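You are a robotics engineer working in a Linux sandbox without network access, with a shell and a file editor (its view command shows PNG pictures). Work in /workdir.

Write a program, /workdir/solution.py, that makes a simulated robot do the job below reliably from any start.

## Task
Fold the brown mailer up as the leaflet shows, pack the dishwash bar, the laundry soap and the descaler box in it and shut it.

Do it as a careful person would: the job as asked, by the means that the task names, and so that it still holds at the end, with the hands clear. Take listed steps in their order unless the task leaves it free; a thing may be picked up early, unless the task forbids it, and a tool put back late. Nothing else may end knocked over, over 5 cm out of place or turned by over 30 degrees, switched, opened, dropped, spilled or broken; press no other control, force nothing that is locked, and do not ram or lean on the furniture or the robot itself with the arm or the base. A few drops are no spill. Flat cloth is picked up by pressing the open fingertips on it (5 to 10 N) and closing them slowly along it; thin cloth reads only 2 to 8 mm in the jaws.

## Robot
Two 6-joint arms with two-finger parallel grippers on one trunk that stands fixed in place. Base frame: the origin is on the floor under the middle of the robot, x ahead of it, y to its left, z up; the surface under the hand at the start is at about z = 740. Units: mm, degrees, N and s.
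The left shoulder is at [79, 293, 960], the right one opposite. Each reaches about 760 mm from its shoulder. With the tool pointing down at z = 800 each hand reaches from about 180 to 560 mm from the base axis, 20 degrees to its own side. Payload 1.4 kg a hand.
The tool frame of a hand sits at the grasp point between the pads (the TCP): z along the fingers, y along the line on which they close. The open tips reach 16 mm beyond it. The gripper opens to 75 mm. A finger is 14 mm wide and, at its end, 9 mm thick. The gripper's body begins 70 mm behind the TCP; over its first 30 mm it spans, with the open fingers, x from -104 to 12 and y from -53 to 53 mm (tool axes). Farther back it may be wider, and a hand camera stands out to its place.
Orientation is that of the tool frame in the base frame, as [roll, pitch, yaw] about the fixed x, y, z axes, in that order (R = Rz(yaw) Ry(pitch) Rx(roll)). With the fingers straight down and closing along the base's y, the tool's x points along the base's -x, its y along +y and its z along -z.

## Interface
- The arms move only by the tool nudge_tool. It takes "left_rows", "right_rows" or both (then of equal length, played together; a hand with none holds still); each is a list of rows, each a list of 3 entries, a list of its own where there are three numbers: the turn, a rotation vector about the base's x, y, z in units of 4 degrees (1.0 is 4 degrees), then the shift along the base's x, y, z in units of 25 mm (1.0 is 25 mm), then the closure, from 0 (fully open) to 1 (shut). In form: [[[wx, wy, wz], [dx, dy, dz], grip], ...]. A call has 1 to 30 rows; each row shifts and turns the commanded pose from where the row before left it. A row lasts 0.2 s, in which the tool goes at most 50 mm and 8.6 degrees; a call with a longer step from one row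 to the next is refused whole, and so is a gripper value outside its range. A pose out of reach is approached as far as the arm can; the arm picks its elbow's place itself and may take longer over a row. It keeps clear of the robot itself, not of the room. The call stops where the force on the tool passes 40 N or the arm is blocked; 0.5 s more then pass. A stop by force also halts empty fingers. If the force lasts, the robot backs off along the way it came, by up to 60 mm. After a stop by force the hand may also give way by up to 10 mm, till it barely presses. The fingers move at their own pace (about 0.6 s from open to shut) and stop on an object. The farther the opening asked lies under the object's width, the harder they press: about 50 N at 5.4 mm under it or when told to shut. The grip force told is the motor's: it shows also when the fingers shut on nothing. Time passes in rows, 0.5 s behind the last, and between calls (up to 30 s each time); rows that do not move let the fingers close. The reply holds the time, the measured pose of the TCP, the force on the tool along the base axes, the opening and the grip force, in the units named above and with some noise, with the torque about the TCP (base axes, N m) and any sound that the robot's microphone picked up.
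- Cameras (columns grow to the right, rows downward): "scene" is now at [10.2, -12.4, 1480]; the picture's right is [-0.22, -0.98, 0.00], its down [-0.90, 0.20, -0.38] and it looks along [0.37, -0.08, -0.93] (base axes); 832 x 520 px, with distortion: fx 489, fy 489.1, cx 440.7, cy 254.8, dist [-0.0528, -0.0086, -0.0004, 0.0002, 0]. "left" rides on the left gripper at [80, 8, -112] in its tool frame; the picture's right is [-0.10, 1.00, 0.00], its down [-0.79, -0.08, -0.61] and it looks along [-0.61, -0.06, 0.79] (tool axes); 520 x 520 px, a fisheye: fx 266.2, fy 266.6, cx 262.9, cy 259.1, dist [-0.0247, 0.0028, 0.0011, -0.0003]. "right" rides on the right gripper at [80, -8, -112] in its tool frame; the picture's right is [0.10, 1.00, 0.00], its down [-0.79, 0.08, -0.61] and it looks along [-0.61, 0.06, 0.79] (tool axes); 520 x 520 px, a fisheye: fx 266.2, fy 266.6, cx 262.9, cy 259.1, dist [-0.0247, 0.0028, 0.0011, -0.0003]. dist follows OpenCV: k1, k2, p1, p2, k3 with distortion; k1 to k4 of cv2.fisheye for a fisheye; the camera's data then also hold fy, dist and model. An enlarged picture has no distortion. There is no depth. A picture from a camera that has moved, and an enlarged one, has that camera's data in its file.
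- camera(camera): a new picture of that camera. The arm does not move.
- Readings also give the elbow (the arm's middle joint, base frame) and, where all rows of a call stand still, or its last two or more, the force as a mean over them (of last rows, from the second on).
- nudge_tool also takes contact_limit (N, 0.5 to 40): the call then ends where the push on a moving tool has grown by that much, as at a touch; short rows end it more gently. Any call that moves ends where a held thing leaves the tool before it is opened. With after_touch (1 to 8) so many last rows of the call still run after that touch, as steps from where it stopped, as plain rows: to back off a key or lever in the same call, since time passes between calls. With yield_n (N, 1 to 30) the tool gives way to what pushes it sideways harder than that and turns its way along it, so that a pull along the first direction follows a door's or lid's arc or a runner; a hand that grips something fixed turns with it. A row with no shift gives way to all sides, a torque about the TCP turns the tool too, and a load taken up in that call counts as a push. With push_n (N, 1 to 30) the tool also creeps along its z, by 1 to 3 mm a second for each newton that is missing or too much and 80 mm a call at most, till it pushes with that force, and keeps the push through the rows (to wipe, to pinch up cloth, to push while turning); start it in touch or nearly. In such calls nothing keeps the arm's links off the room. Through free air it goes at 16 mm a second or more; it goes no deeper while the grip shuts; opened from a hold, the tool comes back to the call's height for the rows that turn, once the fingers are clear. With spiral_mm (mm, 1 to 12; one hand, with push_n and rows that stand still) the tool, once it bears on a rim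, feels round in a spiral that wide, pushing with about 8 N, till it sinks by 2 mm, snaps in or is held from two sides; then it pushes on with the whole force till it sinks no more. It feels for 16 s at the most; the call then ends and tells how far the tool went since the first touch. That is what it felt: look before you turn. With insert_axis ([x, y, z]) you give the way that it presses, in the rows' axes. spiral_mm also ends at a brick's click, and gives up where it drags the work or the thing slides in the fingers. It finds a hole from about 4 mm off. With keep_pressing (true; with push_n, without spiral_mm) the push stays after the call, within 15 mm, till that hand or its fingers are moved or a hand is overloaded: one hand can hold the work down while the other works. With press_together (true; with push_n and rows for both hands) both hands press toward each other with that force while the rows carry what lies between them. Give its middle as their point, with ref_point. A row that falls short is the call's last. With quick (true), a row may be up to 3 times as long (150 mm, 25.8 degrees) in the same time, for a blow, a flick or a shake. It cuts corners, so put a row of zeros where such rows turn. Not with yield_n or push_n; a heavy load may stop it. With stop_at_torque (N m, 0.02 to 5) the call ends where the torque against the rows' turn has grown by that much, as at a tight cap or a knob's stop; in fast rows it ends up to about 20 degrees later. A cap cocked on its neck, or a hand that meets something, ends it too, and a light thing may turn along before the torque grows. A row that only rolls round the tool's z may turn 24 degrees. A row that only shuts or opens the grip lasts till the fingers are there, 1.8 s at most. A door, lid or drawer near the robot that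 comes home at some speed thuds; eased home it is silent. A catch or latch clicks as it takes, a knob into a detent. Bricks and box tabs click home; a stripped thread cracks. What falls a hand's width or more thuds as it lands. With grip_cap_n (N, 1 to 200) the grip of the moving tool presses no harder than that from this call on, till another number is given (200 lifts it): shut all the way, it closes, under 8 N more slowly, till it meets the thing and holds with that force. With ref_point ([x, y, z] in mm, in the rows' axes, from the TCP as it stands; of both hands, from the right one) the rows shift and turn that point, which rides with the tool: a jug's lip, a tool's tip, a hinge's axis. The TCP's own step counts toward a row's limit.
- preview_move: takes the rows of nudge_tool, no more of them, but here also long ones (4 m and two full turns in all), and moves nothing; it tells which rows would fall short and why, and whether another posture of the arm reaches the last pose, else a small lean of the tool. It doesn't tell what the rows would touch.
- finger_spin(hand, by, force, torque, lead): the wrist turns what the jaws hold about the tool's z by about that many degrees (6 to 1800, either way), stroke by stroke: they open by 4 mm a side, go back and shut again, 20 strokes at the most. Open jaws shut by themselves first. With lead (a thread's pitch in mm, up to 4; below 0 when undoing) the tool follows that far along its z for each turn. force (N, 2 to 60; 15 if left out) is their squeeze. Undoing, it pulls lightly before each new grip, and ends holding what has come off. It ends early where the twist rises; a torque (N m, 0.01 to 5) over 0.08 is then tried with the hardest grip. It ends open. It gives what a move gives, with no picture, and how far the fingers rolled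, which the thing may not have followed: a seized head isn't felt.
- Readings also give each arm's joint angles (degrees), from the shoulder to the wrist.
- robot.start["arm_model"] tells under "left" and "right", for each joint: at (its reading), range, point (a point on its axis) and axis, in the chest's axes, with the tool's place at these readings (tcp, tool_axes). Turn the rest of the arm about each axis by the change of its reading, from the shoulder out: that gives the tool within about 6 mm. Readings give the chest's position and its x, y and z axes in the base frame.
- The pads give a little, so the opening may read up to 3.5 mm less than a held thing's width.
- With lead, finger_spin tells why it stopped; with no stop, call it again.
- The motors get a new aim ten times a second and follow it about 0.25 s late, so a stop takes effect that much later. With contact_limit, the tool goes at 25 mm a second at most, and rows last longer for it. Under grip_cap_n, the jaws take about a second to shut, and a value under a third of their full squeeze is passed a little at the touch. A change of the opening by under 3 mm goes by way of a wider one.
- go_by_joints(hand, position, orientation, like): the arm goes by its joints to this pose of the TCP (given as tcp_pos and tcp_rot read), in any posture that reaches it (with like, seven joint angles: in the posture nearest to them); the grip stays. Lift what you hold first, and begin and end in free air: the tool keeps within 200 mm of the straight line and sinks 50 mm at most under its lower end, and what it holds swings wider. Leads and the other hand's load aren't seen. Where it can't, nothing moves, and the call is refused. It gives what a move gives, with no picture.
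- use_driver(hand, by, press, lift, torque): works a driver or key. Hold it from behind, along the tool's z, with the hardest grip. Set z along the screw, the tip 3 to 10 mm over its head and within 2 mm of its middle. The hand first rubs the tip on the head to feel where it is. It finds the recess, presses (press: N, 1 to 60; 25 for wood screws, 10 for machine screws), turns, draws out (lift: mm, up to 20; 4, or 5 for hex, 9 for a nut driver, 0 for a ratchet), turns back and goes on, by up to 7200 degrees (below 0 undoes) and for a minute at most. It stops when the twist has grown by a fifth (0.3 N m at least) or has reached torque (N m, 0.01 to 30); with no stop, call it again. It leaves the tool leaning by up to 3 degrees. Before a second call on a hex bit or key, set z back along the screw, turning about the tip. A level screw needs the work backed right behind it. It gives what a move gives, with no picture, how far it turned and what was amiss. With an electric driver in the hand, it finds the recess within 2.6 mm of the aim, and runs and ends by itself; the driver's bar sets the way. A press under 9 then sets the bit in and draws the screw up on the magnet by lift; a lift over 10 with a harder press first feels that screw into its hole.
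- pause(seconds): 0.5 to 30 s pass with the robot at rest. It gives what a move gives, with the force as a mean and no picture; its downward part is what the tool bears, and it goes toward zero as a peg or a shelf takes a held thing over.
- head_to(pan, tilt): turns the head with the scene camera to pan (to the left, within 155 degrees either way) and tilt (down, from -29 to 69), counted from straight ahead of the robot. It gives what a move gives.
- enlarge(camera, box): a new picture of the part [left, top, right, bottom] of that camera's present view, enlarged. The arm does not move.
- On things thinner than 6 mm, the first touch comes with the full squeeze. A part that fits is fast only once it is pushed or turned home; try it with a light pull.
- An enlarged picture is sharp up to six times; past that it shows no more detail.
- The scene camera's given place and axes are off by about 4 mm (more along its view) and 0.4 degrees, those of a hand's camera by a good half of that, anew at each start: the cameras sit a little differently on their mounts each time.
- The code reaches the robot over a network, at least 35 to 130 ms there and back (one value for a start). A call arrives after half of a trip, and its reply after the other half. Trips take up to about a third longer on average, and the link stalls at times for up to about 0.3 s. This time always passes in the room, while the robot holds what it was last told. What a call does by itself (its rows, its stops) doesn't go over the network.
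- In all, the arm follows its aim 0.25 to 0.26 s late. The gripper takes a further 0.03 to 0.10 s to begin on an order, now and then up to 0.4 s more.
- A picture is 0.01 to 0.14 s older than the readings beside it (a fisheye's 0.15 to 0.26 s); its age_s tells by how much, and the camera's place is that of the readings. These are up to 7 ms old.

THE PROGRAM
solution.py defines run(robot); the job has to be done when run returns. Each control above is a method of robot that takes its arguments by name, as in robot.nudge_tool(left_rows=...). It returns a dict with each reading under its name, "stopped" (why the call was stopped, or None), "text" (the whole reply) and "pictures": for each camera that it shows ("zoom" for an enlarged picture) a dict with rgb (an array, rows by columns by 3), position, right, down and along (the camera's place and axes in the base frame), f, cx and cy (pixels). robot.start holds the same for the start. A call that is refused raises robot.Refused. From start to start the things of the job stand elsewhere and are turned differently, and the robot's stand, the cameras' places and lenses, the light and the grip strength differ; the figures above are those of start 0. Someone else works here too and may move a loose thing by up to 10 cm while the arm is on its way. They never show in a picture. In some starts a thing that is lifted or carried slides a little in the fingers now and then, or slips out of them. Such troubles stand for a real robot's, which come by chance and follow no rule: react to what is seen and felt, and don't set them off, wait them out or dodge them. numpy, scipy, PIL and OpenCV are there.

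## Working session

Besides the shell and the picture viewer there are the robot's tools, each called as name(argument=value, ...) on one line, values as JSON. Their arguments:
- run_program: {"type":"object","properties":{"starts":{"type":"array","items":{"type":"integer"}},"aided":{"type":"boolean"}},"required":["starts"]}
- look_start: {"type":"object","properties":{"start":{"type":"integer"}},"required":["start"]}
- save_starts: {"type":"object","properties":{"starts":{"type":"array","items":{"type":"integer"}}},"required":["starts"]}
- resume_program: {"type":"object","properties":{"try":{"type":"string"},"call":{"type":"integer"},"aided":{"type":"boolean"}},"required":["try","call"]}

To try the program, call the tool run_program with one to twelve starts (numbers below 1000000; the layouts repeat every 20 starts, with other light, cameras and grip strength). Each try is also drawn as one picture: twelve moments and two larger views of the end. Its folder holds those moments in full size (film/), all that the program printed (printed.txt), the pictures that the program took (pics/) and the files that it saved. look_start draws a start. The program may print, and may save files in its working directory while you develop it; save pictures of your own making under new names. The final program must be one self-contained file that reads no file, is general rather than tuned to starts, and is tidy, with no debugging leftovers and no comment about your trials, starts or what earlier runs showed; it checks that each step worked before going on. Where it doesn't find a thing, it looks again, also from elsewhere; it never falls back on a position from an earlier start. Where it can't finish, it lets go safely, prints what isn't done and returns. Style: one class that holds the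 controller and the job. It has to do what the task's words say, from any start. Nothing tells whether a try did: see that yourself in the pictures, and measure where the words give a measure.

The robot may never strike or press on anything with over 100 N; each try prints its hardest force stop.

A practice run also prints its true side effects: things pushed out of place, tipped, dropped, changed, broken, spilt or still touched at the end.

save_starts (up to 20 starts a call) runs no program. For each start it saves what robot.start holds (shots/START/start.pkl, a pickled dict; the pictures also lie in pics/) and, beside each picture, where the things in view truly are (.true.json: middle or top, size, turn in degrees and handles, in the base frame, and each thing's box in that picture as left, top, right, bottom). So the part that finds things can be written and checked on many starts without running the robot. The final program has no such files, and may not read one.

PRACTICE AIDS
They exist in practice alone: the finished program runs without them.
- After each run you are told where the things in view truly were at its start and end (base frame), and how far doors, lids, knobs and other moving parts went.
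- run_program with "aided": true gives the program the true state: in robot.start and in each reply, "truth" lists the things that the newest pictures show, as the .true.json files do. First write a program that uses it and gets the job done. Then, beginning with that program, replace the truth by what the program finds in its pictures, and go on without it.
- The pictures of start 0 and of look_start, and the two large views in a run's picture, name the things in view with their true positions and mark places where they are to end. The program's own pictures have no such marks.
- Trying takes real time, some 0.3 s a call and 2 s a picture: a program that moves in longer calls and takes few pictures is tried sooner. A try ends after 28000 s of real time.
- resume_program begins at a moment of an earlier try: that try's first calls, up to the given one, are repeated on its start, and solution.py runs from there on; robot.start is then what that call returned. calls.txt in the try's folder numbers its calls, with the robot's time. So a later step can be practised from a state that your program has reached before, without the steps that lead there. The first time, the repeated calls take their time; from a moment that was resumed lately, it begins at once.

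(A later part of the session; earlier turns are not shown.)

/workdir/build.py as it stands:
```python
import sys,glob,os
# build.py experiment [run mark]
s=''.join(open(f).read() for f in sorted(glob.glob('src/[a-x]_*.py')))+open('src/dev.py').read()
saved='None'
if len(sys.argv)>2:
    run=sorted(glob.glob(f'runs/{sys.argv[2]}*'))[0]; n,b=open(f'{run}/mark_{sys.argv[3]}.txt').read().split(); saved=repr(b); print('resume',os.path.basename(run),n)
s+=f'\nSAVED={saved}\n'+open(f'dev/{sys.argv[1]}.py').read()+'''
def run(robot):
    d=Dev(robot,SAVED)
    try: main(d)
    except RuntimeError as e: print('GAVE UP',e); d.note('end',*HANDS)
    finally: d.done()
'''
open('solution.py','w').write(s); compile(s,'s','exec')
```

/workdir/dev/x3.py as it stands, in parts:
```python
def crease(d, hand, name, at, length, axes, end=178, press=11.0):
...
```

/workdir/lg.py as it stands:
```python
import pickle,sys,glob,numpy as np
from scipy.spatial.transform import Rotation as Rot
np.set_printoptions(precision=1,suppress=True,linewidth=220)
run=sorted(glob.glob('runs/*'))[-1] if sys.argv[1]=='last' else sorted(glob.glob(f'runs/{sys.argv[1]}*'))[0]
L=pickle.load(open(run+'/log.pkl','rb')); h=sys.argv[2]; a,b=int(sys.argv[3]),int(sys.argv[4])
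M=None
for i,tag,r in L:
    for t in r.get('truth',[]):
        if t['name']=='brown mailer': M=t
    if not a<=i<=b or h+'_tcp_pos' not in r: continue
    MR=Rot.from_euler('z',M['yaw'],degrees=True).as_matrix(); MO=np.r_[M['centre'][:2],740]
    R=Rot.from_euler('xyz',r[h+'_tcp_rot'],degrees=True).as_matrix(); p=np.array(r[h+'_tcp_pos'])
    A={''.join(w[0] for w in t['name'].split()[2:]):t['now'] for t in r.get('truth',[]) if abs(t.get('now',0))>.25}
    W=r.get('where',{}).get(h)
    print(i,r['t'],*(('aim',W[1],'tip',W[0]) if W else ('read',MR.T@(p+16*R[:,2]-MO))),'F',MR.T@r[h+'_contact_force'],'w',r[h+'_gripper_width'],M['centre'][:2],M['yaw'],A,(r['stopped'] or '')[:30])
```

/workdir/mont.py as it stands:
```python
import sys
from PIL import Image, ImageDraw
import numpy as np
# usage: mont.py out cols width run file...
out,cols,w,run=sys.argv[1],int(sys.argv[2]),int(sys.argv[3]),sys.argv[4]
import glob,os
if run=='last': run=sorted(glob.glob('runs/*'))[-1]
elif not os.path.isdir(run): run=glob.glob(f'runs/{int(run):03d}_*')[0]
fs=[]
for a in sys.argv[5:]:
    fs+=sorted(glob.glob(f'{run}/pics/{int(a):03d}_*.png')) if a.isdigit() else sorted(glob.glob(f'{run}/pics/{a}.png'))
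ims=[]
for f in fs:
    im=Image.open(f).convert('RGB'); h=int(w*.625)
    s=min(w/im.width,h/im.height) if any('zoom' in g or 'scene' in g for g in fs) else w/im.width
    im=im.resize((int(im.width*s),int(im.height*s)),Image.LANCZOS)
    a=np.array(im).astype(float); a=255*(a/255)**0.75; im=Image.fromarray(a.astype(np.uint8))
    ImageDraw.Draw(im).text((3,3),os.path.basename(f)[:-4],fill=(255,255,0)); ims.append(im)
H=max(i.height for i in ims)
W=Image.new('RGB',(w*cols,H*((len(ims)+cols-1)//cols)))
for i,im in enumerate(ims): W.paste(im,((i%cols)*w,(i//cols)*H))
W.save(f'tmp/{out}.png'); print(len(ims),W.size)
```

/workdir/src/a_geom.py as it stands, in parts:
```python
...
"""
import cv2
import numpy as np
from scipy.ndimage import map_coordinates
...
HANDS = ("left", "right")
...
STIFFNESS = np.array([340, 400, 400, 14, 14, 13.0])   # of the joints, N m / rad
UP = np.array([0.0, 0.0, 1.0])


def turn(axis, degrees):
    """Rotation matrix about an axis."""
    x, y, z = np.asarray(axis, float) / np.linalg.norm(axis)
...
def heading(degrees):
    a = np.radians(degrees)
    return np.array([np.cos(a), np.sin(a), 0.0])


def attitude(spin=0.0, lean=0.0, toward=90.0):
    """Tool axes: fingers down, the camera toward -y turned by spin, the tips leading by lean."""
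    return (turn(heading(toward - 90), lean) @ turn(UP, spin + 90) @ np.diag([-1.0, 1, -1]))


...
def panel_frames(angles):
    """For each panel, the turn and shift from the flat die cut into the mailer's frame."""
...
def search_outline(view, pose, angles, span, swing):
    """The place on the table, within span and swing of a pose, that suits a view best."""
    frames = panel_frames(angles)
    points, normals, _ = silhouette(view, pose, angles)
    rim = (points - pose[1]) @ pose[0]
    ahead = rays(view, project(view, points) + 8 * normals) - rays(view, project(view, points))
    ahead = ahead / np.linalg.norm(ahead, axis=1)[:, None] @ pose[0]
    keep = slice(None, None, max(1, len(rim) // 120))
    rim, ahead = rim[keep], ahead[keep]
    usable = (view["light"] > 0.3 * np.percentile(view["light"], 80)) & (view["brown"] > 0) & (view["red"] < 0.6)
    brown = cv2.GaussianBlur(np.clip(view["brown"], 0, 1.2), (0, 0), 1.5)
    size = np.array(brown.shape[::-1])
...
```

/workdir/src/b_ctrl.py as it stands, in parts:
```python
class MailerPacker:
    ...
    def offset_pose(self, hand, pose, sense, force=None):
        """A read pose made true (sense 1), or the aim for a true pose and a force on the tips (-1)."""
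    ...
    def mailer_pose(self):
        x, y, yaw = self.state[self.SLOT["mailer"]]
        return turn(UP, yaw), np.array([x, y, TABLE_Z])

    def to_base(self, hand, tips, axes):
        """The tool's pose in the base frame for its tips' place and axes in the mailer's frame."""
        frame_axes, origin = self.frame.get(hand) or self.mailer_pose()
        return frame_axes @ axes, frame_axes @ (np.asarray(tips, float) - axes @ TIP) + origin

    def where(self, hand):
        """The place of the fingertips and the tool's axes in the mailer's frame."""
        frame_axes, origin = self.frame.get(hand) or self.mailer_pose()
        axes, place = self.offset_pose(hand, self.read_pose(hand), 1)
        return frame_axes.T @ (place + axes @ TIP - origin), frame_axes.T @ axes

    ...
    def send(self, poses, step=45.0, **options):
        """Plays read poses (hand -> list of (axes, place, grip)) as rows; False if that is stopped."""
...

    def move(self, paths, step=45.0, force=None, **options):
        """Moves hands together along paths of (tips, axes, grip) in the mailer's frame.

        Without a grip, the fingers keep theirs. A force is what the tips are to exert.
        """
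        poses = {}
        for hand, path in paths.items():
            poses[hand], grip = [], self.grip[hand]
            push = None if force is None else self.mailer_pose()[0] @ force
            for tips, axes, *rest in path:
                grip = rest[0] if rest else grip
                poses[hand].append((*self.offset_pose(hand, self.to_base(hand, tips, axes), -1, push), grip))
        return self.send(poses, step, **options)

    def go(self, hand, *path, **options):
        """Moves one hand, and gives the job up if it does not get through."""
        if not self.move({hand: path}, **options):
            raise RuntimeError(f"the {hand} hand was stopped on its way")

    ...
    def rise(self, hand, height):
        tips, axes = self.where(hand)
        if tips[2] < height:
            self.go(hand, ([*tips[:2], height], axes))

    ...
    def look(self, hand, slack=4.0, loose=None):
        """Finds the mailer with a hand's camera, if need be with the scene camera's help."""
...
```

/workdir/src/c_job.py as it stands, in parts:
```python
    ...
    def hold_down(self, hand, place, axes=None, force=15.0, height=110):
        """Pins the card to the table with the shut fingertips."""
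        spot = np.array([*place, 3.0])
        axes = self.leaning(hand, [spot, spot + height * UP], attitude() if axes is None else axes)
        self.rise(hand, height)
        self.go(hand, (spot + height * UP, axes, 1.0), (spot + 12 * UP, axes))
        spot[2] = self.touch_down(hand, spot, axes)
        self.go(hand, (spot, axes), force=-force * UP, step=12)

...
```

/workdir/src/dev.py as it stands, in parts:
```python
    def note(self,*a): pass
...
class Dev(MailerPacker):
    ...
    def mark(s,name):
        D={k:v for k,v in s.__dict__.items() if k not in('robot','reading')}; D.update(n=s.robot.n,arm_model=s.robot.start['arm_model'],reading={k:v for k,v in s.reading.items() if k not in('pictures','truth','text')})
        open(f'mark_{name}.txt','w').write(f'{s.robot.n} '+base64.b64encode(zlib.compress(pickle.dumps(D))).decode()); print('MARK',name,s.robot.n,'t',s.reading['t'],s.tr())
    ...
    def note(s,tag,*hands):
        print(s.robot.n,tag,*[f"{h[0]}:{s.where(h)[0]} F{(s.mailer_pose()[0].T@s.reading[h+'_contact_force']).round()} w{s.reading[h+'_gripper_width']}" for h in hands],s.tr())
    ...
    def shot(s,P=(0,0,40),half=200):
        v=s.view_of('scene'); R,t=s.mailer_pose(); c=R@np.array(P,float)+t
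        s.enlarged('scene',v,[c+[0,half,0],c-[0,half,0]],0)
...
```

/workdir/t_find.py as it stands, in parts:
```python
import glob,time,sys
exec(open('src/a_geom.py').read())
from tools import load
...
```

```bash
cd /workdir && python3 lg.py 019 right 37 50 | cut -c1-200; python3 lg.py 019 left 63 67 | cut -c1-200; ls runs/019*/pics; python3 -c "
from PIL import Image
a=[Image.open(f'runs/019_start14/f0{n}.jpg') for n in (46,63)]
W=Image.new('RGB',(1560,780)); [W.paste(i,(780*k,0)) for k,i in enumerate(a)]; W.save('tmp/a.png')"
```

```text
37 53.0 aim [157.8 205.   10. ] tip [157.8 204.3  10.1] F [-1.3  0.9  1.8] w 0.0 [274.0, -179.0] -88.0 {} 
38 54.0 aim [157.8 205.   -3.5] tip [158.3 204.5  -0.6] F [-1.  -2.4  6.1] w 0.0 [274.0, -179.0] -88.0 {} 
39 55.9 aim [142.8 205.    0.9] tip [154.1 204.7   1.4] F [ 3.2 -1.3  0.2] w 0.0 [274.0, -179.0] -88.0 {'rlw': 0.5} 
40 57.6 aim [140.7 205.   14. ] tip [152.9 204.7  12.3] F [ 4.2  0.3 -2.6] w 0.0 [274.0, -179.0] -88.0 {'rlw': 11.3} 
41 59.2 aim [113.4 205.   41.4] tip [131.8 205.6  43.8] F [ 6.3 -1.3  4.3] w 0.0 [274.0, -180.0] -88.0 {'rlw': 53.2} 
42 60.9 aim [ 75.1 205.   31.2] tip [ 84.5 203.9  34.9] F [1.7 0.2 2.8] w 0.0 [274.0, -179.0] -88.0 {'rlw': 116.8} 
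43 62.5 aim [ 57.  205.    3.8] tip [ 63.  204.    7.4] F [ 2.1 -3.1  5.4] w 0.0 [274.0, -179.0] -88.0 {'rlw': 172.0} 
44 63.5 aim [ 57.  205.   83.8] tip [ 58.8 203.5  82.2] F [ 0.1 -4.1  0.1] w 0.0 [274.0, -179.0] -88.0 {'rlw': 90.7} 
45 65.2 aim [ 50.  326.5  60. ] tip [ 48.2 325.8  60.1] F [-1.6  6.9 -1.1] w 0.0 [274.0, -179.0] -88.0 {'rlw': 88.3} 
47 66.5 aim [ 50.  326.5  10. ] tip [ 47.9 325.3  13.4] F [ 0.1  4.1 -0.9] w 0.0 [274.0, -179.0] -88.0 {'rlw': 88.3} 
48 67.6 aim [ 50.  326.5  -3.5] tip [ 48.4 325.6   0.8] F [-0.7  4.3  7. ] w 0.0 [274.0, -179.0] -88.0 {'rlw': 88.3} 
49 69.5 aim [ 50.  311.5   2.3] tip [ 48.3 319.9   3.5] F [ 0.7 -2.   0.6] w 0.0 [274.0, -179.0] -88.0 {'tf': 0.4, 'rlw': 88.3} 
50 71.1 aim [ 50.  309.3  16.2] tip [ 49.6 308.2  15.9] F [ 0.1  3.3 -0.2] w 0.0 [274.0, -179.0] -88.0 {'rlw': 88.3} 
64 87.1 aim [-157.8  205.    10. ] tip [-159.6  204.9    9.3] F [-0.9 -0.4 -0.1] w 0.1 [273.0, -178.0] -88.0 {'rlw': 88.3} 
65 88.2 aim [-157.8  205.    -3.5] tip [-158.9  203.8    2.2] F [-2.8 -2.9 10.5] w 0.1 [273.0, -178.0] -88.0 {'rlw': 88.3} 
66 90.0 aim [-142.8  205.     3.7] tip [-156.4  202.8    3. ] F [-4.   1.3  9.1] w 0.1 [273.0, -178.0] -88.0 {'rlw': 88.3} 
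67 91.7 aim [-140.7  205.    16.8] tip [-143.4  205.4   12.8] F [-0.1  0.3 -0.1] w 0.1 [273.0, -178.0] -88.0 {'rlw': 88.3} 
039_right.json
039_right.png
046_right.json
046_right.png
058_right.json
058_right.png
069_right.json
069_right.png
079_left.json
079_left.png
090_left.json
090_left.png
091_scene.json
091_scene.png
092_left.json
092_left.png
```

View /workdir/tmp/a.png

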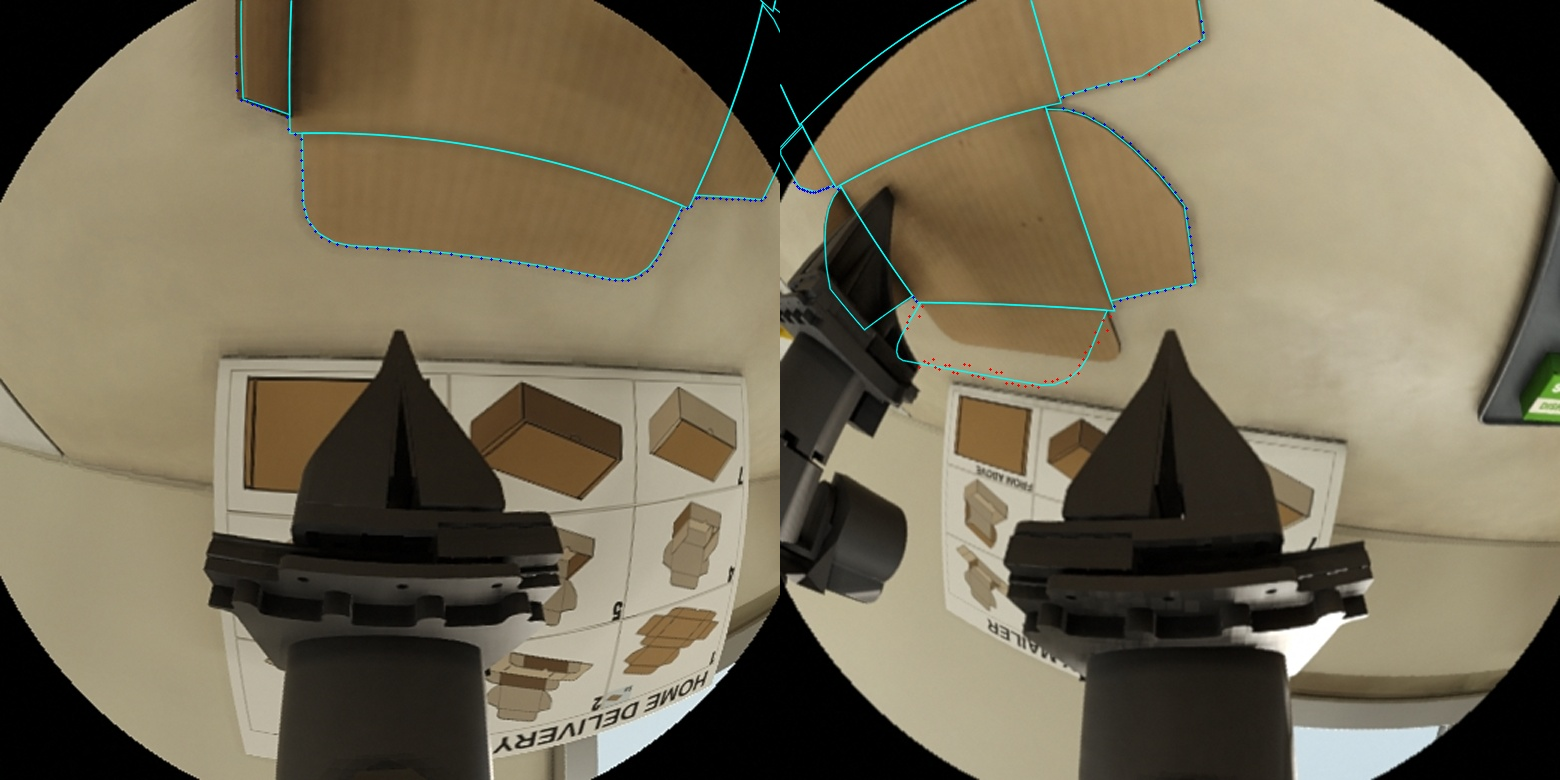

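```bash
cd /workdir && sed -n '1,/^def main/p' dev/x3.py | head -n -1 > dev/lib1.py && cat dev/lib1.py > dev/x4.py && cat >> dev/x4.py <<'E'
def main(d):
    d.hold_down("left", (-60, 165))
    crease(d,"right", "right wing", 205, 53, attitude())
    d.hold_down("left", (-60, -42), height=40)
    h='right'; R=attitude()
    d.go(h,((98,169.5,90),R,0.5)); d.look(h); d.mark('wing')
    d.go(h,((98,169.5,12),R)); d.go(h,((98,169.5,12),R,1.0)); d.note('grasp',h)
    def P(a): return (np.array([98,66.5+40+63*np.cos(np.radians(a)),12+63*np.sin(np.radians(a))]),R)
    for a in range(0,180,30):
        d.go(h,*[P(b) for b in range(a+10,a+31,10)],step=15); d.note('z%d'%(a+30),h)
        if a==60: d.shot()
    d.angles.update({'back':172,'lid':-172})
    d.shot(); d.mark('zflat')
    d.go(h,*[P(b) for b in range(170,80,-10)],step=15); d.note('back',h)
    d.go(h,(*P(90),0.6)); d.note('open',h); d.rise(h,160); d.note('up',h); d.shot()
    d.angles.update({'back':85,'lid':-88})
    d.robot.pause(seconds=5); d.note('later',h); d.mark('z')
E
python3 build.py x4 017_start14 slid
```

```text
resume 017_start14 30
```

resume_program(try="017_start14", call=30, aided=true)

```text
start 14: the program ran to its end; ended at 86 s after 34 calls; force stops 1, the hardest at 40 N; side effects: parcel is still touched; picture: runs/020_start14/film.png
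truly, at the start (base frame, mm): brown mailer middle [324.0, -141.0, 741.0], turned -85.0 degrees; dishwash bar middle [511.0, 231.0, 752.0], turned 101.0 degrees; brown mailer inside top [328.0, -141.0, 743.0], turned -85.0 degrees; laundry soap middle [428.0, 210.0, 752.0], turned 104.0 degrees; descaler box middle [346.0, 190.0, 752.0], turned 107.0 degrees; brown mailer left outer wall middle [312.0, -2.0, 741.0], turned to 0.0 degrees (shut 90.0, open 0.0); brown mailer back wall middle [422.0, -132.0, 741.0], turned to -0.0 degrees (shut 90.0, open 0.0); brown mailer front wall middle [227.0, -150.0, 741.0], turned to 0.0 degrees (shut 90.0, open 0.0); brown mailer left wall top middle [309.0, 33.0, 741.0], turned to 0.0 degrees (shut 90.0, open 0.0); brown mailer left back ear middle [409.0, 2.0, 741.0], turned to 0.0 degrees (shut 90.0, open 0.0); brown mailer left front ear middle [216.0, -15.0, 741.0], turned to -0.0 degrees (shut 90.0, open 0.0); bath cleaner card middle [246.0, 574.0, 778.0], turned -90.0 degrees; shelf divider middle [310.0, 397.0, 775.0], turned 0.0 degrees; brown mailer left inner wall middle [306.0, 67.0, 741.0], turned to 0.0 degrees (shut 90.0, open 0.0); shelf divider middle [360.0, 397.0, 775.0], turned 0.0 degrees; brown mailer right outer wall middle [336.0, -280.0, 741.0], turned to 0.0 degrees (shut 90.0, open 0.0)
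truly, at the end (base frame, mm): brown mailer middle [239.0, -166.0, 741.0], turned -90.0 degrees; dishwash bar middle [511.0, 231.0, 752.0], turned 101.0 degrees; brown mailer inside top [243.0, -166.0, 743.0], turned -90.0 degrees; laundry soap middle [428.0, 210.0, 752.0], turned 104.0 degrees; descaler box middle [346.0, 190.0, 752.0], turned 107.0 degrees; brown mailer right lid wing middle [435.0, -267.0, 765.0], turned to 81.1 degrees (shut 90.0, open 0.0); brown mailer left outer wall middle [240.0, -26.0, 742.0], turned to 0.6 degrees (shut 90.0, open 0.0); brown mailer front wall middle [142.0, -166.0, 742.0], turned to 0.7 degrees (shut 90.0, open 0.0); brown mailer right back ear middle [336.0, -301.0, 742.0], turned to 0.1 degrees (shut 90.0, open 0.0); brown mailer left front ear middle [143.0, -31.0, 741.0], turned to -1.2 degrees (shut 90.0, open 0.0); brown mailer left wall top middle [240.0, 9.0, 742.0], turned to 0.1 degrees (shut 90.0, open 0.0); brown mailer back wall middle [338.0, -166.0, 742.0], turned to 0.0 degrees (shut 90.0, open 0.0); brown mailer lid middle [434.0, -166.0, 742.0], turned to -0.1 degrees (shut 90.0, open 0.0); brown mailer left back ear middle [336.0, -31.0, 742.0], turned to 1.2 degrees (shut 90.0, open 0.0); brown mailer left inner wall middle [240.0, 43.0, 743.0], turned to 0.1 degrees (shut 90.0, open 0.0); brown mailer right outer wall middle [239.0, -306.0, 742.0], turned to 0.6 degrees (shut 90.0, open 0.0)
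truly, parts that move: brown mailer left outer wall turns from 90 (shut) to 0 (open) degrees: 0 at the start, 0 to 10.1 on the way, 0.6 at the end; brown mailer back wall turns from 90 (shut) to 0 (open) degrees: -0 at the start, -0.1 to 13.4 on the way, 0 at the end; brown mailer front wall turns from 90 (shut) to 0 (open) degrees: 0 at the start, 0 to 10.7 on the way, 0.7 at the end; brown mailer left wall top turns from 90 (shut) to 0 (open) degrees: 0 at the start, -0.1 to 0.1 on the way, 0.1 at the end; brown mailer left back ear turns from 90 (shut) to 0 (open) degrees: 0 at the start, 0 to 7.6 on the way, 1.2 at the end; brown mailer left front ear turns from 90 (shut) to 0 (open) degrees: -0 at the start, -1.2 to 1.5 on the way, -1.2 at the end; brown mailer left inner wall turns from 90 (shut) to 0 (open) degrees: 0 at the start, -0.1 to 0.1 on the way, 0.1 at the end; brown mailer right outer wall turns from 90 (shut) to 0 (open) degrees: 0 at the start, 0 to 0.6 on the way, 0.6 at the end
  touch left [-60. 165.   3.] 1.6 lean 20
  look 36 right 131 0.98 chg [-1.4 -4.7 -1.6  0.   0.1  0.3] M [ 268.7 -186.3  -88.2] 
  touch right [157.8 205.    0. ] -0.3 lean 0
40 right wing r:[152.8 204.7  11.9] F[ 4. -0. -2.] w0.0 [[274.0, -180.0, 742.0] -88.0  rlw=11]
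41 right wing r:[132.2 205.9  43.6] F[6. 1. 5.] w0.0 [[275.0, -180.0, 742.0] -88.0  rlw=52]
42 right wing r:[ 98.2 204.8  41.4] F[ 2.  1. 16.] w0.0 [[274.0, -179.0, 742.0] -88.0  rlw=92]
43 right wing r:[ 62.6 203.5   7.4] F[2. 0. 5.] w0.0 [[274.0, -179.0, 742.0] -88.0  rlw=172]
44 right wing r:[ 59.4 203.3  83. ] F[ 1. -0. -1.] w0.0 [[274.0, -179.0, 742.0] -88.0  rlw=91]
  touch left [-60. -42.   3.] 2.2 lean 0
  look 50 right 194 0.97 chg [ 0.8  5.7 -0.1  0.1 -0.1  1. ] M [ 267.9 -183.8  -87.2] rw=88
MARK wing 50 t 69.6 [[273.0, -179.0, 741.0] -88.0  rlw=88]
52 grasp r:[ 98.2 168.8  10.5] F[-0. -1.  0.] w2.0 [[273.0, -179.0, 741.0] -88.0  rlw=90]
53 z30 r:[ 97.2 166.3  38.3] F[-0.  2. -6.] w2.0 [[273.0, -179.0, 748.0] -88.0 5 low=1 rlw=90 bw=6 l=-10 fw=5]
54 z60 r:[ 98.7 158.9  60.9] F[ 0.  5. -7.] w2.0 [[271.0, -179.0, 755.0] -88.0 10 low=3 rlw=89 bw=8 l=-12 fw=9 lfe=1]
55 z90 r:[104.6 146.   71.7] F[ 2.  8. -5.] w2.0 [[266.0, -182.0, 757.0] -90.0 11 low=3 rlw=91 bw=11 l=-12 fw=11 lfe=2]
58 z120 r:[105.5 124.1  64.7] F[ 4. 10. -3.] w2.1 [[250.0, -176.0, 753.0] -93.0 10 low=2 rlw=92 bw=12 l=-9 fw=9 lfe=2]
59 z150 r:[104.4 108.5  43.5] F[ 4.  9. -1.] w2.2 [[237.0, -169.0, 745.0] -96.0 3 rlw=92 bw=12 fw=3 lfe=1]
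60 z180 r:[102.7  91.4  16.4] F[ 5.  8. 19.] w2.2 [[222.0, -166.0, 741.0] -96.0  rlw=91 l=13 lfe=1]
MARK zflat 62 t 80.9 [[222.0, -166.0, 741.0] -96.0  rlw=91 l=13]
63 back r:[ 90.5 112.4  70.5] F[-2. -4. -8.] w2.0 [[229.0, -162.0, 762.0] -93.0 10 lbe=8 low=10 rlw=78 bw=13 l=-13]
   STOP 64 stopped in row 1 (left hand): the force on the tool passed its limit at 40 N (the readings are from after the stop); the commanded pose is now the measured one
GAVE UP the right hand was stopped on its way
64 end l:[-79.3 -55.8   7.2] F[-4. -2.  1.] w0.1 r:[ 92.7 110.6  71.9] F[ 1. -0.  0.] w30.1 [[239.0, -166.0, 741.0] -90.0  lbe=1 rlw=81 lfe=-1]
```

```bash
cd /workdir && python3 - <<'E'
s=open('src/b_ctrl.py').read()
old=s[s.index("    def move(self"):s.index("    def go(self")]
new='''    def move(self, paths, step=45.0, **options):
        """Moves hands together along paths of Way points in the mailer's frame."""
        poses = {}
        for hand, path in paths.items():
            poses[hand], grip = [], self.grip[hand]
            for way in (Way(*point) for point in path):
                grip = grip if way.grip is None else way.grip
                push = None if way.force is None else self.mailer_pose()[0] @ way.force
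                poses[hand].append((*self.offset_pose(hand, self.to_base(hand, way.tips, way.axes), -1, push), grip))
        return self.send(poses, step, **options)

'''
s=s.replace(old,new); open('src/b_ctrl.py','w').write(s)
s=open('src/a_geom.py').read()
s=s.replace('import cv2\n','from collections import namedtuple\n\nimport cv2\n')
s=s.replace('UP = np.array([0.0, 0.0, 1.0])\n','UP = np.array([0.0, 0.0, 1.0])\n\n# A point on a hand\'s way. Without a grip the fingers keep theirs; the force is what the tips exert.\nWay = namedtuple("Way", "tips axes grip force", defaults=(None, None))\n')
s=s.replace('''    """The place on the table, within span and swing of a pose, that suits a view best."""
    frames = panel_frames(angles)
''','''    """The place on the table, within span and swing of a pose, that suits a view best."""
''')
open('src/a_geom.py','w').write(s)
s=open('src/c_job.py').read()
s=s.replace("self.go(hand, (spot, axes), force=-force * UP, step=12)","self.go(hand, Way(spot, axes, force=-force * UP), step=12)")
open('src/c_job.py','w').write(s)
E
cat > dev/x5.py <<'E'
def main(d):
    d.hold_down("left", (-25, -10), attitude(-90,20,0), force=22, height=30)
    h='right'; R=attitude()
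    d.look(h)
    d.go(h,((98,169.5,12),R)); d.go(h,((98,169.5,12),R,1.0)); d.note('grasp',*HANDS)
    def P(a,F=6):
        c,s=heading(a)[:2]
        return Way(np.array([98,66.5+40+63*c,12+63*s]),R,None,F*np.array([0,-s,c]))
    for a in range(0,180,20):
        d.go(h,*[P(b) for b in range(a+10,a+21,10)],step=15); d.note('z%d'%(a+20),*HANDS)
        if a==60: d.shot()
    d.angles.update({'back':172,'lid':-172})
    d.shot(); d.mark('zflat')
    d.go(h,*[P(b,(b-90)/20) for b in range(170,80,-10)],step=15); d.note('back',h)
    d.go(h,(*P(90)[:2],0.6)); d.note('open',h); d.rise(h,160); d.note('up',h); d.shot()
    d.angles.update({'back':85,'lid':-88})
    d.robot.pause(seconds=5); d.note('later',h); d.mark('z')
E
python3 build.py x5 020 wing
```

```text
resume 020_start14 50
```

resume_program(try="020_start14", call=50, aided=true)

```text
start 14: the program ran to its end; ended at 87 s after 16 calls; force stops 1, the hardest at 40 N; side effects: parcel is still touched; parcel right dust is still touched; picture: runs/021_start14/film.png
truly, at the start (base frame, mm): brown mailer middle [324.0, -141.0, 741.0], turned -85.0 degrees; dishwash bar middle [511.0, 231.0, 752.0], turned 101.0 degrees; brown mailer inside top [328.0, -141.0, 743.0], turned -85.0 degrees; laundry soap middle [428.0, 210.0, 752.0], turned 104.0 degrees; descaler box middle [346.0, 190.0, 752.0], turned 107.0 degrees; brown mailer left outer wall middle [312.0, -2.0, 741.0], turned to 0.0 degrees (shut 90.0, open 0.0); brown mailer back wall middle [422.0, -132.0, 741.0], turned to -0.0 degrees (shut 90.0, open 0.0); brown mailer front wall middle [227.0, -150.0, 741.0], turned to 0.0 degrees (shut 90.0, open 0.0); brown mailer left wall top middle [309.0, 33.0, 741.0],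 turned to 0.0 degrees (shut 90.0, open 0.0); brown mailer left back ear middle [409.0, 2.0, 741.0], turned to 0.0 degrees (shut 90.0, open 0.0); brown mailer left front ear middle [216.0, -15.0, 741.0], turned to -0.0 degrees (shut 90.0, open 0.0); bath cleaner card middle [246.0, 574.0, 778.0], turned -90.0 degrees; shelf divider middle [310.0, 397.0, 775.0], turned 0.0 degrees; brown mailer left inner wall middle [306.0, 67.0, 741.0], turned to 0.0 degrees (shut 90.0, open 0.0); shelf divider middle [360.0, 397.0, 775.0], turned 0.0 degrees; brown mailer right outer wall middle [336.0, -280.0, 741.0], turned to 0.0 degrees (shut 90.0, open 0.0)
truly, at the end (base frame, mm): brown mailer middle [266.0, -179.0, 742.0], turned -91.0 degrees; dishwash bar middle [511.0, 231.0, 752.0], turned 101.0 degrees; brown mailer inside top [270.0, -179.0, 744.0], turned -91.0 degrees; laundry soap middle [428.0, 210.0, 752.0], turned 104.0 degrees; descaler box middle [346.0, 190.0, 752.0], turned 107.0 degrees; brown mailer right lid wing middle [437.0, -278.0, 824.0], turned to 91.5 degrees (shut 90.0, open 0.0); brown mailer right back ear middle [353.0, -315.0, 763.0], turned to 0.1 degrees (shut 90.0, open 0.0); brown mailer front wall middle [168.0, -178.0, 743.0], turned to 0.9 degrees (shut 90.0, open 0.0); brown mailer back wall middle [356.0, -181.0, 763.0], turned to 40.5 degrees (shut 90.0, open 0.0); brown mailer lid middle [443.0, -181.0, 800.0], turned to -25.3 degrees (shut 90.0, open 0.0); brown mailer left outer wall middle [268.0, -39.0, 742.0], turned to 0.5 degrees (shut 90.0, open 0.0); brown mailer left front ear middle [171.0, -43.0, 742.0], turned to 0.8 degrees (shut 90.0, open 0.0); brown mailer left back ear middle [357.0, -46.0, 761.0], turned to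 0.1 degrees (shut 90.0, open 0.0); brown mailer left wall top middle [268.0, -5.0, 742.0], turned to -0.1 degrees (shut 90.0, open 0.0); brown mailer tuck flap middle [532.0, -183.0, 825.0], turned to 0.1 degrees (shut 90.0, open 0.0); brown mailer right outer wall middle [264.0, -319.0, 743.0], turned to 0.0 degrees (shut 90.0, open 0.0)
truly, parts that move: brown mailer left outer wall turns from 90 (shut) to 0 (open) degrees: 0 at the start, 0 to 0.9 on the way, 0.5 at the end; brown mailer back wall turns from 90 (shut) to 0 (open) degrees: -0 at the start, -0.1 to 64.3 on the way, 40.5 at the end; brown mailer front wall turns from 90 (shut) to 0 (open) degrees: 0 at the start, 0 to 1.1 on the way, 0.9 at the end; brown mailer left wall top turns from 90 (shut) to 0 (open) degrees: 0 at the start, -0.1 to 0 on the way, -0.1 at the end; brown mailer left back ear turns from 90 (shut) to 0 (open) degrees: 0 at the start, 0 to 0.1 on the way, 0.1 at the end; brown mailer left front ear turns from 90 (shut) to 0 (open) degrees: -0 at the start, -0 to 0.8 on the way, 0.8 at the end; brown mailer left inner wall turns from 90 (shut) to 0 (open) degrees: 0 at the start, 0 to 0 on the way, -0 at the end; brown mailer right outer wall turns from 90 (shut) to 0 (open) degrees: 0 at the start, 0 to 0 on the way, 0 at the end
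  touch left [-25. -10.   3.] 3.9 lean 20
  look 55 right 192 0.97 chg [-0.3  0.4  0.   0.1 -0.1  0. ] M [ 267.6 -183.6  -87.2] rw=88
57 grasp l:[-29.2 -11.4   5. ] F[ 0. -0. 21.] w0.1 r:[ 97.1 167.8  13.1] F[ 0.  1. -1.] w1.8 [[273.0, -178.0, 741.0] -88.0  rlw=90]
58 z20 l:[-29.2 -11.4   5.4] F[-1. -0. 23.] w0.1 r:[ 97.2 164.1  31.3] F[-0. -5. -8.] w1.8 [[273.0, -178.0, 742.0] -88.0  rlw=90 l=-14 bw=14]
59 z40 l:[-29.6 -11.7   6.1] F[-1. -0. 23.] w0.1 r:[ 96.8 158.2  48.9] F[  0.   4. -11.] w1.8 [[273.0, -179.0, 744.0] -88.0 1 fw=1 rlw=89 l=-25 bw=26]
60 z60 l:[-28.6 -13.    6.2] F[-0. -1. 22.] w0.1 r:[100.1 142.2  63.6] F[  1.   7. -10.] w1.8 [[270.0, -180.0, 744.0] -89.0 1 fw=1 rlw=90 l=-41 bw=42]
61 z80 l:[-27.5 -13.7   5.5] F[ 1. -0. 21.] w0.1 r:[101.5 125.2  71.1] F[ 2.  7. -8.] w1.8 [[269.0, -181.0, 742.0] -90.0  fw=1 rlw=91 l=-57 bw=60]
64 z100 l:[-27.4 -14.    5.4] F[-0. -1. 21.] w0.1 r:[101.7 117.6  73.6] F[ 2. 11.  6.] w1.8 [[268.0, -181.0, 741.0] -90.0  fw=1 rlw=91 l=-58 bw=64]
65 z120 l:[-27.5 -14.2   5.4] F[-1. -0. 21.] w0.1 r:[101.9 119.4  70.1] F[ 3. 13. 13.] w1.8 [[268.0, -181.0, 741.0] -90.0  fw=1 rlw=92 l=-44 bw=56]
   STOP 66 stopped in row 2 (left hand): the force on the tool passed its limit at 40 N (the readings are from after the stop); the commanded pose is now the measured one
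GAVE UP the right hand was stopped on its way
66 end l:[-24.3 -16.4   9.6] F[-1. -2.  1.] w0.1 r:[104.2 135.6  65.7] F[ 0. -1.  0.] w1.8 [[266.0, -180.0, 742.0] -91.0  rlw=92 l=-25 bw=40]
```

```bash
cd /workdir && cat > dev/x5.py <<'E'
def main(d):
    d.hold_down("left", (-25, -10), attitude(-90,20,0), force=22, height=30)
    pin,PR=np.array([-25,-10,d.where('left')[0][2]+1]),attitude(-90,20,0)
    h='right'; R=attitude()
    d.look(h)
    d.go(h,((98,169.5,12),R)); d.go(h,((98,169.5,12),R,1.0)); d.note('grasp',*HANDS); d.mark('grasp')
    C=d.where(h)[0]-[0,63,0]
    def P(a,F,b):
        c,s=heading(a)[:2]; cb,sb=heading(b)[:2]
        return Way(C+[0,63*c,63*s],R,None,F*np.array([0,-sb,cb]))
    a=0; shot=False
    for k in range(16):
        w=P(min(a+22,180),10,a+11)
        d.move({h:[w],'left':[Way(pin,PR,None,np.array([0,-.7*w.force[1],-22]))]},step=15)
        p=d.where(h)[0]-C; a=np.degrees(np.arctan2(p[2],p[1]))%360; d.note('a%d r%d'%(a,np.hypot(p[1],p[2])),*HANDS)
        if a>80 and not shot: d.shot(); shot=True
        if a>168: break
    d.angles.update({'back':172,'lid':-172})
    d.shot(); d.mark('zflat')
    d.move({h:[P(b,(b-90)/15,b) for b in range(170,80,-10)]},step=15); d.note('back',h)
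    d.go(h,(*P(90,0,0)[:2],0.6)); d.note('open',h); d.rise(h,160); d.note('up',h); d.shot()
    d.angles.update({'back':85,'lid':-88})
    d.robot.pause(seconds=5); d.note('later',h); d.mark('z')
E
python3 build.py x5 020 wing
```

```text
resume 020_start14 50
```

resume_program(try="020_start14", call=50, aided=true)

```text
start 14: the program ran to its end; ended at 110 s after 33 calls; force stops 11, the hardest at 66 N; side effects: parcel is still touched; picture: runs/022_start14/film.png
truly, at the start (base frame, mm): brown mailer middle [324.0, -141.0, 741.0], turned -85.0 degrees; dishwash bar middle [511.0, 231.0, 752.0], turned 101.0 degrees; brown mailer inside top [328.0, -141.0, 743.0], turned -85.0 degrees; laundry soap middle [428.0, 210.0, 752.0], turned 104.0 degrees; descaler box middle [346.0, 190.0, 752.0], turned 107.0 degrees; brown mailer left outer wall middle [312.0, -2.0, 741.0], turned to 0.0 degrees (shut 90.0, open 0.0); brown mailer back wall middle [422.0, -132.0, 741.0], turned to -0.0 degrees (shut 90.0, open 0.0); brown mailer front wall middle [227.0, -150.0, 741.0], turned to 0.0 degrees (shut 90.0, open 0.0); brown mailer left wall top middle [309.0, 33.0, 741.0], turned to 0.0 degrees (shut 90.0, open 0.0); brown mailer left back ear middle [409.0, 2.0, 741.0], turned to 0.0 degrees (shut 90.0, open 0.0); brown mailer left front ear middle [216.0, -15.0, 741.0], turned to -0.0 degrees (shut 90.0, open 0.0); bath cleaner card middle [246.0, 574.0, 778.0], turned -90.0 degrees; shelf divider middle [310.0, 397.0, 775.0], turned 0.0 degrees; brown mailer left inner wall middle [306.0, 67.0, 741.0], turned to 0.0 degrees (shut 90.0, open 0.0); shelf divider middle [360.0, 397.0, 775.0], turned 0.0 degrees; brown mailer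 right outer wall middle [336.0, -280.0, 741.0], turned to 0.0 degrees (shut 90.0, open 0.0)
truly, at the end (base frame, mm): brown mailer middle [271.0, -179.0, 741.0], turned -89.0 degrees; dishwash bar middle [511.0, 231.0, 752.0], turned 101.0 degrees; brown mailer inside top [275.0, -179.0, 743.0], turned -89.0 degrees; laundry soap middle [428.0, 210.0, 752.0], turned 104.0 degrees; descaler box middle [346.0, 190.0, 752.0], turned 107.0 degrees; brown mailer back wall middle [347.0, -177.0, 772.0], turned to 73.7 degrees (shut 90.0, open 0.0); brown mailer front wall middle [173.0, -181.0, 742.0], turned to 0.9 degrees (shut 90.0, open 0.0); brown mailer left outer wall middle [268.0, -39.0, 742.0], turned to 0.0 degrees (shut 90.0, open 0.0); brown mailer right lid wing middle [428.0, -273.0, 803.0], turned to 88.3 degrees (shut 90.0, open 0.0); brown mailer left back ear middle [345.0, -43.0, 770.0], turned to -3.3 degrees (shut 90.0, open 0.0); brown mailer left front ear middle [171.0, -47.0, 742.0], turned to 0.4 degrees (shut 90.0, open 0.0); brown mailer right back ear middle [351.0, -312.0, 770.0], turned to -3.3 degrees (shut 90.0, open 0.0); brown mailer left wall top middle [267.0, -4.0, 742.0], turned to -0.0 degrees (shut 90.0, open 0.0); brown mailer lid middle [417.0, -176.0, 781.0], turned to -92.6 degrees (shut 90.0, open 0.0); brown mailer right outer wall middle [274.0, -319.0, 742.0], turned to 0.3 degrees (shut 90.0, open 0.0); brown mailer left lid wing middle [415.0, -55.0, 780.0], turned to -0.2 degrees (shut 90.0, open 0.0)
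truly, parts that move: brown mailer left outer wall turns from 90 (shut) to 0 (open) degrees: 0 at the start, 0 to 0.6 on the way, 0 at the end; brown mailer back wall turns from 90 (shut) to 0 (open) degrees: -0 at the start, -0 to 142.2 on the way, 73.7 at the end; brown mailer front wall turns from 90 (shut) to 0 (open) degrees: 0 at the start, 0 to 0.9 on the way, 0.9 at the end; brown mailer left wall top turns from 90 (shut) to 0 (open) degrees: 0 at the start, 0 to 0 on the way, -0 at the end; brown mailer left back ear turns from 90 (shut) to 0 (open) degrees: 0 at the start, -16.4 to 0.1 on the way, -3.3 at the end; brown mailer left front ear turns from 90 (shut) to 0 (open) degrees: -0 at the start, -0 to 0.4 on the way, 0.4 at the end; brown mailer left inner wall turns from 90 (shut) to 0 (open) degrees: 0 at the start, 0 to 0 on the way, -0 at the end; brown mailer right outer wall turns from 90 (shut) to 0 (open) degrees: 0 at the start, 0 to 0.3 on the way, 0.3 at the end
 hand): the force on the tool passed its limit at 60 N (the readings are from after the stop); the commanded pose is now the measured one
71 a148 r69 l:[-23.1 -11.4   9.4] F[-3. -2.  3.] w0.1 r:[96.8 46.  50. ] F[ 1.  3. 11.] w1.9 [[271.0, -179.0, 741.0] -89.0  rlw=91 rbe=-16 l=-140 bw=142 lbe=-16 llw=10]
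   STOP 72 stopped in row 3 (right hand): the force on the tool passed its limit at 54 N (the readings are from after the stop); the commanded pose is now the measured one
72 a145 r67 l:[-23.3 -10.5   9.5] F[-1. -1.  2.] w0.1 r:[98.  48.8 51.7] F[-0.  5. 12.] w1.9 [[271.0, -179.0, 741.0] -89.0  rlw=91 rbe=-16 l=-140 bw=142 lbe=-16 llw=10]
   STOP 73 stopped in row 3 (right hand): the force on the tool passed its limit at 59 N (the readings are from after the stop); the commanded pose is now the measured one
73 a149 r69 l:[-23.1 -10.5   9.4] F[-0. -1.  5.] w0.1 r:[97.5 44.9 48.4] F[-0.  3. 24.] w1.9 [[271.0, -179.0, 741.0] -89.0  rlw=90 rbe=-16 l=-140 bw=142 lbe=-16 llw=10]
   STOP 74 stopped in row 3 (right hand): the force on the tool passed its limit at 50 N (the readings are from after the stop); the commanded pose is now the measured one
74 a145 r67 l:[-22.8 -10.7   9.7] F[-1. -0.  3.] w0.1 r:[96.8 49.1 52.3] F[ 1.  3. 19.] w1.9 [[271.0, -179.0, 741.0] -89.0  rlw=90 rbe=-16 l=-140 bw=142 lbe=-16 llw=10]
   STOP 75 stopped in row 3 (right hand): the force on the tool passed its limit at 60 N (the readings are from after the stop); the commanded pose is now the measured one
75 a145 r67 l:[-22.8 -10.5   9.6] F[-0. -1.  1.] w0.1 r:[97.1 49.1 52.4] F[-0.  3. 19.] w1.9 [[271.0, -179.0, 741.0] -89.0  rlw=90 rbe=-16 l=-140 bw=142 lbe=-16 llw=10]
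MARK zflat 77 t 98.5 [[271.0, -179.0, 741.0] -89.0  rlw=90 rbe=-16 l=-140 bw=142 lbe=-16 llw=10]
   STOP 78 stopped in row 3 (right hand): the force on the tool passed its limit at 45 N (the readings are from after the stop); the commanded pose is now the measured one
78 back r:[97.1 49.1 52.4] F[-1.  2. 18.] w1.9 [[271.0, -179.0, 741.0] -89.0  rlw=90 rbe=-16 l=-140 bw=142 lbe=-16 llw=10]
79 open r:[ 96.7 100.8  70.4] F[ 1. -1. -1.] w30.0 [[271.0, -179.0, 741.0] -89.0  rlw=88 rbe=-3 l=-93 bw=74 lbe=-3 llw=10]
80 up r:[ 96.3  96.1 151.5] F[ 0. -1. -1.] w30.0 [[271.0, -179.0, 741.0] -89.0  rlw=88 rbe=-3 l=-93 bw=74 lbe=-3]
83 later r:[ 96.3  96.1 151.5] F[ 0. -1. -1.] w30.0 [[271.0, -179.0, 741.0] -89.0  rlw=88 rbe=-3 l=-93 bw=74 lbe=-3]
MARK z 83 t 103.8 [[271.0, -179.0, 741.0] -89.0  rlw=88 rbe=-3 l=-93 bw=74 lbe=-3]
```

```bash
cd /workdir && head -24 runs/022*/printed.txt | cut -c1-230; ls runs/022*/pics; python3 mont.py a 2 800 22 '*zoom'
```

```text
  touch left [-25. -10.   3.] 4.0 lean 20
  look 55 right 188 0.95 chg [-0.4  0.5 -0.1  0.  -0.   0. ] M [ 267.5 -183.4  -87.2] rw=88
57 grasp l:[-29.  -11.5   4.9] F[-0. -1. 21.] w0.1 r:[ 96.8 167.9  13.5] F[1. 1. 0.] w1.9 [[273.0, -178.0, 741.0] -88.0  rlw=90]
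MARK grasp 57 t 78.4 [[273.0, -178.0, 741.0] -88.0  rlw=90]
58 a20 r62 l:[-29.5 -10.    5.3] F[-2. -2. 24.] w0.1 r:[ 95.9 163.7  35.8] F[ -0.   3. -10.] w1.9 [[273.0, -178.0, 743.0] -88.0 1 rlw=90 l=-16 bw=16]
59 a40 r62 l:[-28.7  -8.9   5.5] F[-1. -3. 24.] w0.1 r:[ 96.6 152.5  54.4] F[  0.   6. -11.] w1.9 [[273.0, -179.0, 742.0] -88.0 1 rlw=90 l=-35 bw=36]
60 a64 r61 l:[-27.6  -9.    5.4] F[ 1. -4. 22.] w0.1 r:[ 97.7 131.5  68.8] F[ 2.  8. -9.] w1.9 [[272.0, -179.0, 741.0] -88.0  rlw=91 l=-58 bw=59]
61 a91 r63 l:[-27.6  -8.7   5.3] F[ 0. -5. 24.] w0.1 r:[ 98.2 103.6  77. ] F[-1.  9. -1.] w1.9 [[272.0, -179.0, 741.0] -89.0  rlw=91 l=-85 bw=85]
64 a119 r66 l:[-27.6  -8.7   5.3] F[-1. -5. 23.] w0.1 r:[97.2 72.1 71.2] F[ 0.  8. -1.] w1.9 [[272.0, -179.0, 741.0] -89.0  rlw=90 l=-115 bw=114]
65 a143 r69 l:[-27.4  -9.3   5.5] F[ 0. -3. 22.] w0.1 r:[96.8 49.3 55.3] F[-1.  7. 11.] w1.9 [[272.0, -179.0, 741.0] -89.0  rlw=90 rbe=-5 l=-137 bw=138 lbe=-5 llw=2]
   STOP 66 stopped in row 2 (right hand): the force on the tool passed its limit at 46 N (the readings are from after the stop); the commanded pose is now the measured one
66 a143 r66 l:[-24.4 -10.5   8.7] F[-4. -0.  6.] w0.1 r:[96.8 51.4 53.6] F[-0.  3. 15.] w1.9 [[271.0, -179.0, 741.0] -89.0  rlw=90 rbe=-12 l=-139 bw=140 lbe=-12 llw=8]
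   STOP 67 stopped in row 3 (right hand): the force on the tool passed its limit at 58 N (the readings are from after the stop); the commanded pose is now the measured one
67 a144 r67 l:[-24.2 -10.4   9.1] F[2. 1. 4.] w0.1 r:[96.8 50.2 52.5] F[ 0.  3. 10.] w1.9 [[271.0, -179.0, 741.0] -89.0  rlw=90 rbe=-13 l=-140 bw=141 lbe=-13 llw=10]
   STOP 68 stopped in row 3 (right hand): the force on the tool passed its limit at 66 N (the readings are from after the stop); the commanded pose is now the measured one
68 a144 r67 l:[-23.8 -10.8   9.6] F[2. 0. 2.] w0.1 r:[96.9 49.8 52.8] F[ 0.  3. 17.] w1.9 [[271.0, -179.0, 741.0] -89.0  rlw=90 rbe=-14 l=-140 bw=142 lbe=-14 llw=10]
   STOP 69 stopped in row 3 (right hand): the force on the tool passed its limit at 62 N (the readings are from after the stop); the commanded pose is now the measured one
69 a144 r67 l:[-23.7 -10.5   9.2] F[-2. -1.  2.] w0.1 r:[96.9 49.5 52.6] F[ 1.  3. 19.] w1.9 [[271.0, -179.0, 741.0] -89.0  rlw=90 rbe=-14 l=-140 bw=142 lbe=-14 llw=10]
   STOP 70 stopped in row 3 (right hand): the force on the tool passed its limit at 58 N (the readings are from after the stop); the commanded pose is now the measured one
70 a149 r69 l:[-23.2 -10.7   9.5] F[ 1. -0.  6.] w0.1 r:[97.1 45.4 48.7] F[ 0.  2. 19.] w1.9 [[271.0, -179.0, 741.0] -89.0  rlw=91 rbe=-15 l=-140 bw=142 lbe=-15 llw=10]
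   STOP 71 stopped in row 3 (right hand): the force on the tool passed its limit at 60 N (the readings are from after the stop); the commanded pose is now the measured one
71 a148 r69 l:[-23.1 -11.4   9.4] F[-3. -2.  3.] w0.1 r:[96.8 46.  50. ] F[ 1.  3. 11.] w1.9 [[271.0, -179.0, 741.0] -89.0  rlw=91 rbe=-16 l=-140 bw=142 lbe=-16 llw=10]
   STOP 72 stopped in row 3 (right hand): the force on the tool passed its limit at 54 N (the readings are from after the stop); the commanded pose is now the measured one
72 a145 r67 l:[-23.3 -10.5   9.5] F[-1. -1.  2.] w0.1 r:[98.  48.8 51.7] F[-0.  5. 12.] w1.9 [[271.0, -179.0, 741.0] -89.0  rlw=91 rbe=-16 l=-140 bw=142 lbe=-16 llw=10]
065_right.json
065_right.png
071_right.json
071_right.png
079_scene.json
079_scene.png
080_zoom.json
080_zoom.png
095_scene.json
095_scene.png
096_zoom.json
096_zoom.png
100_scene.json
100_scene.png
101_zoom.json
101_zoom.png
3 (1600, 996)
```

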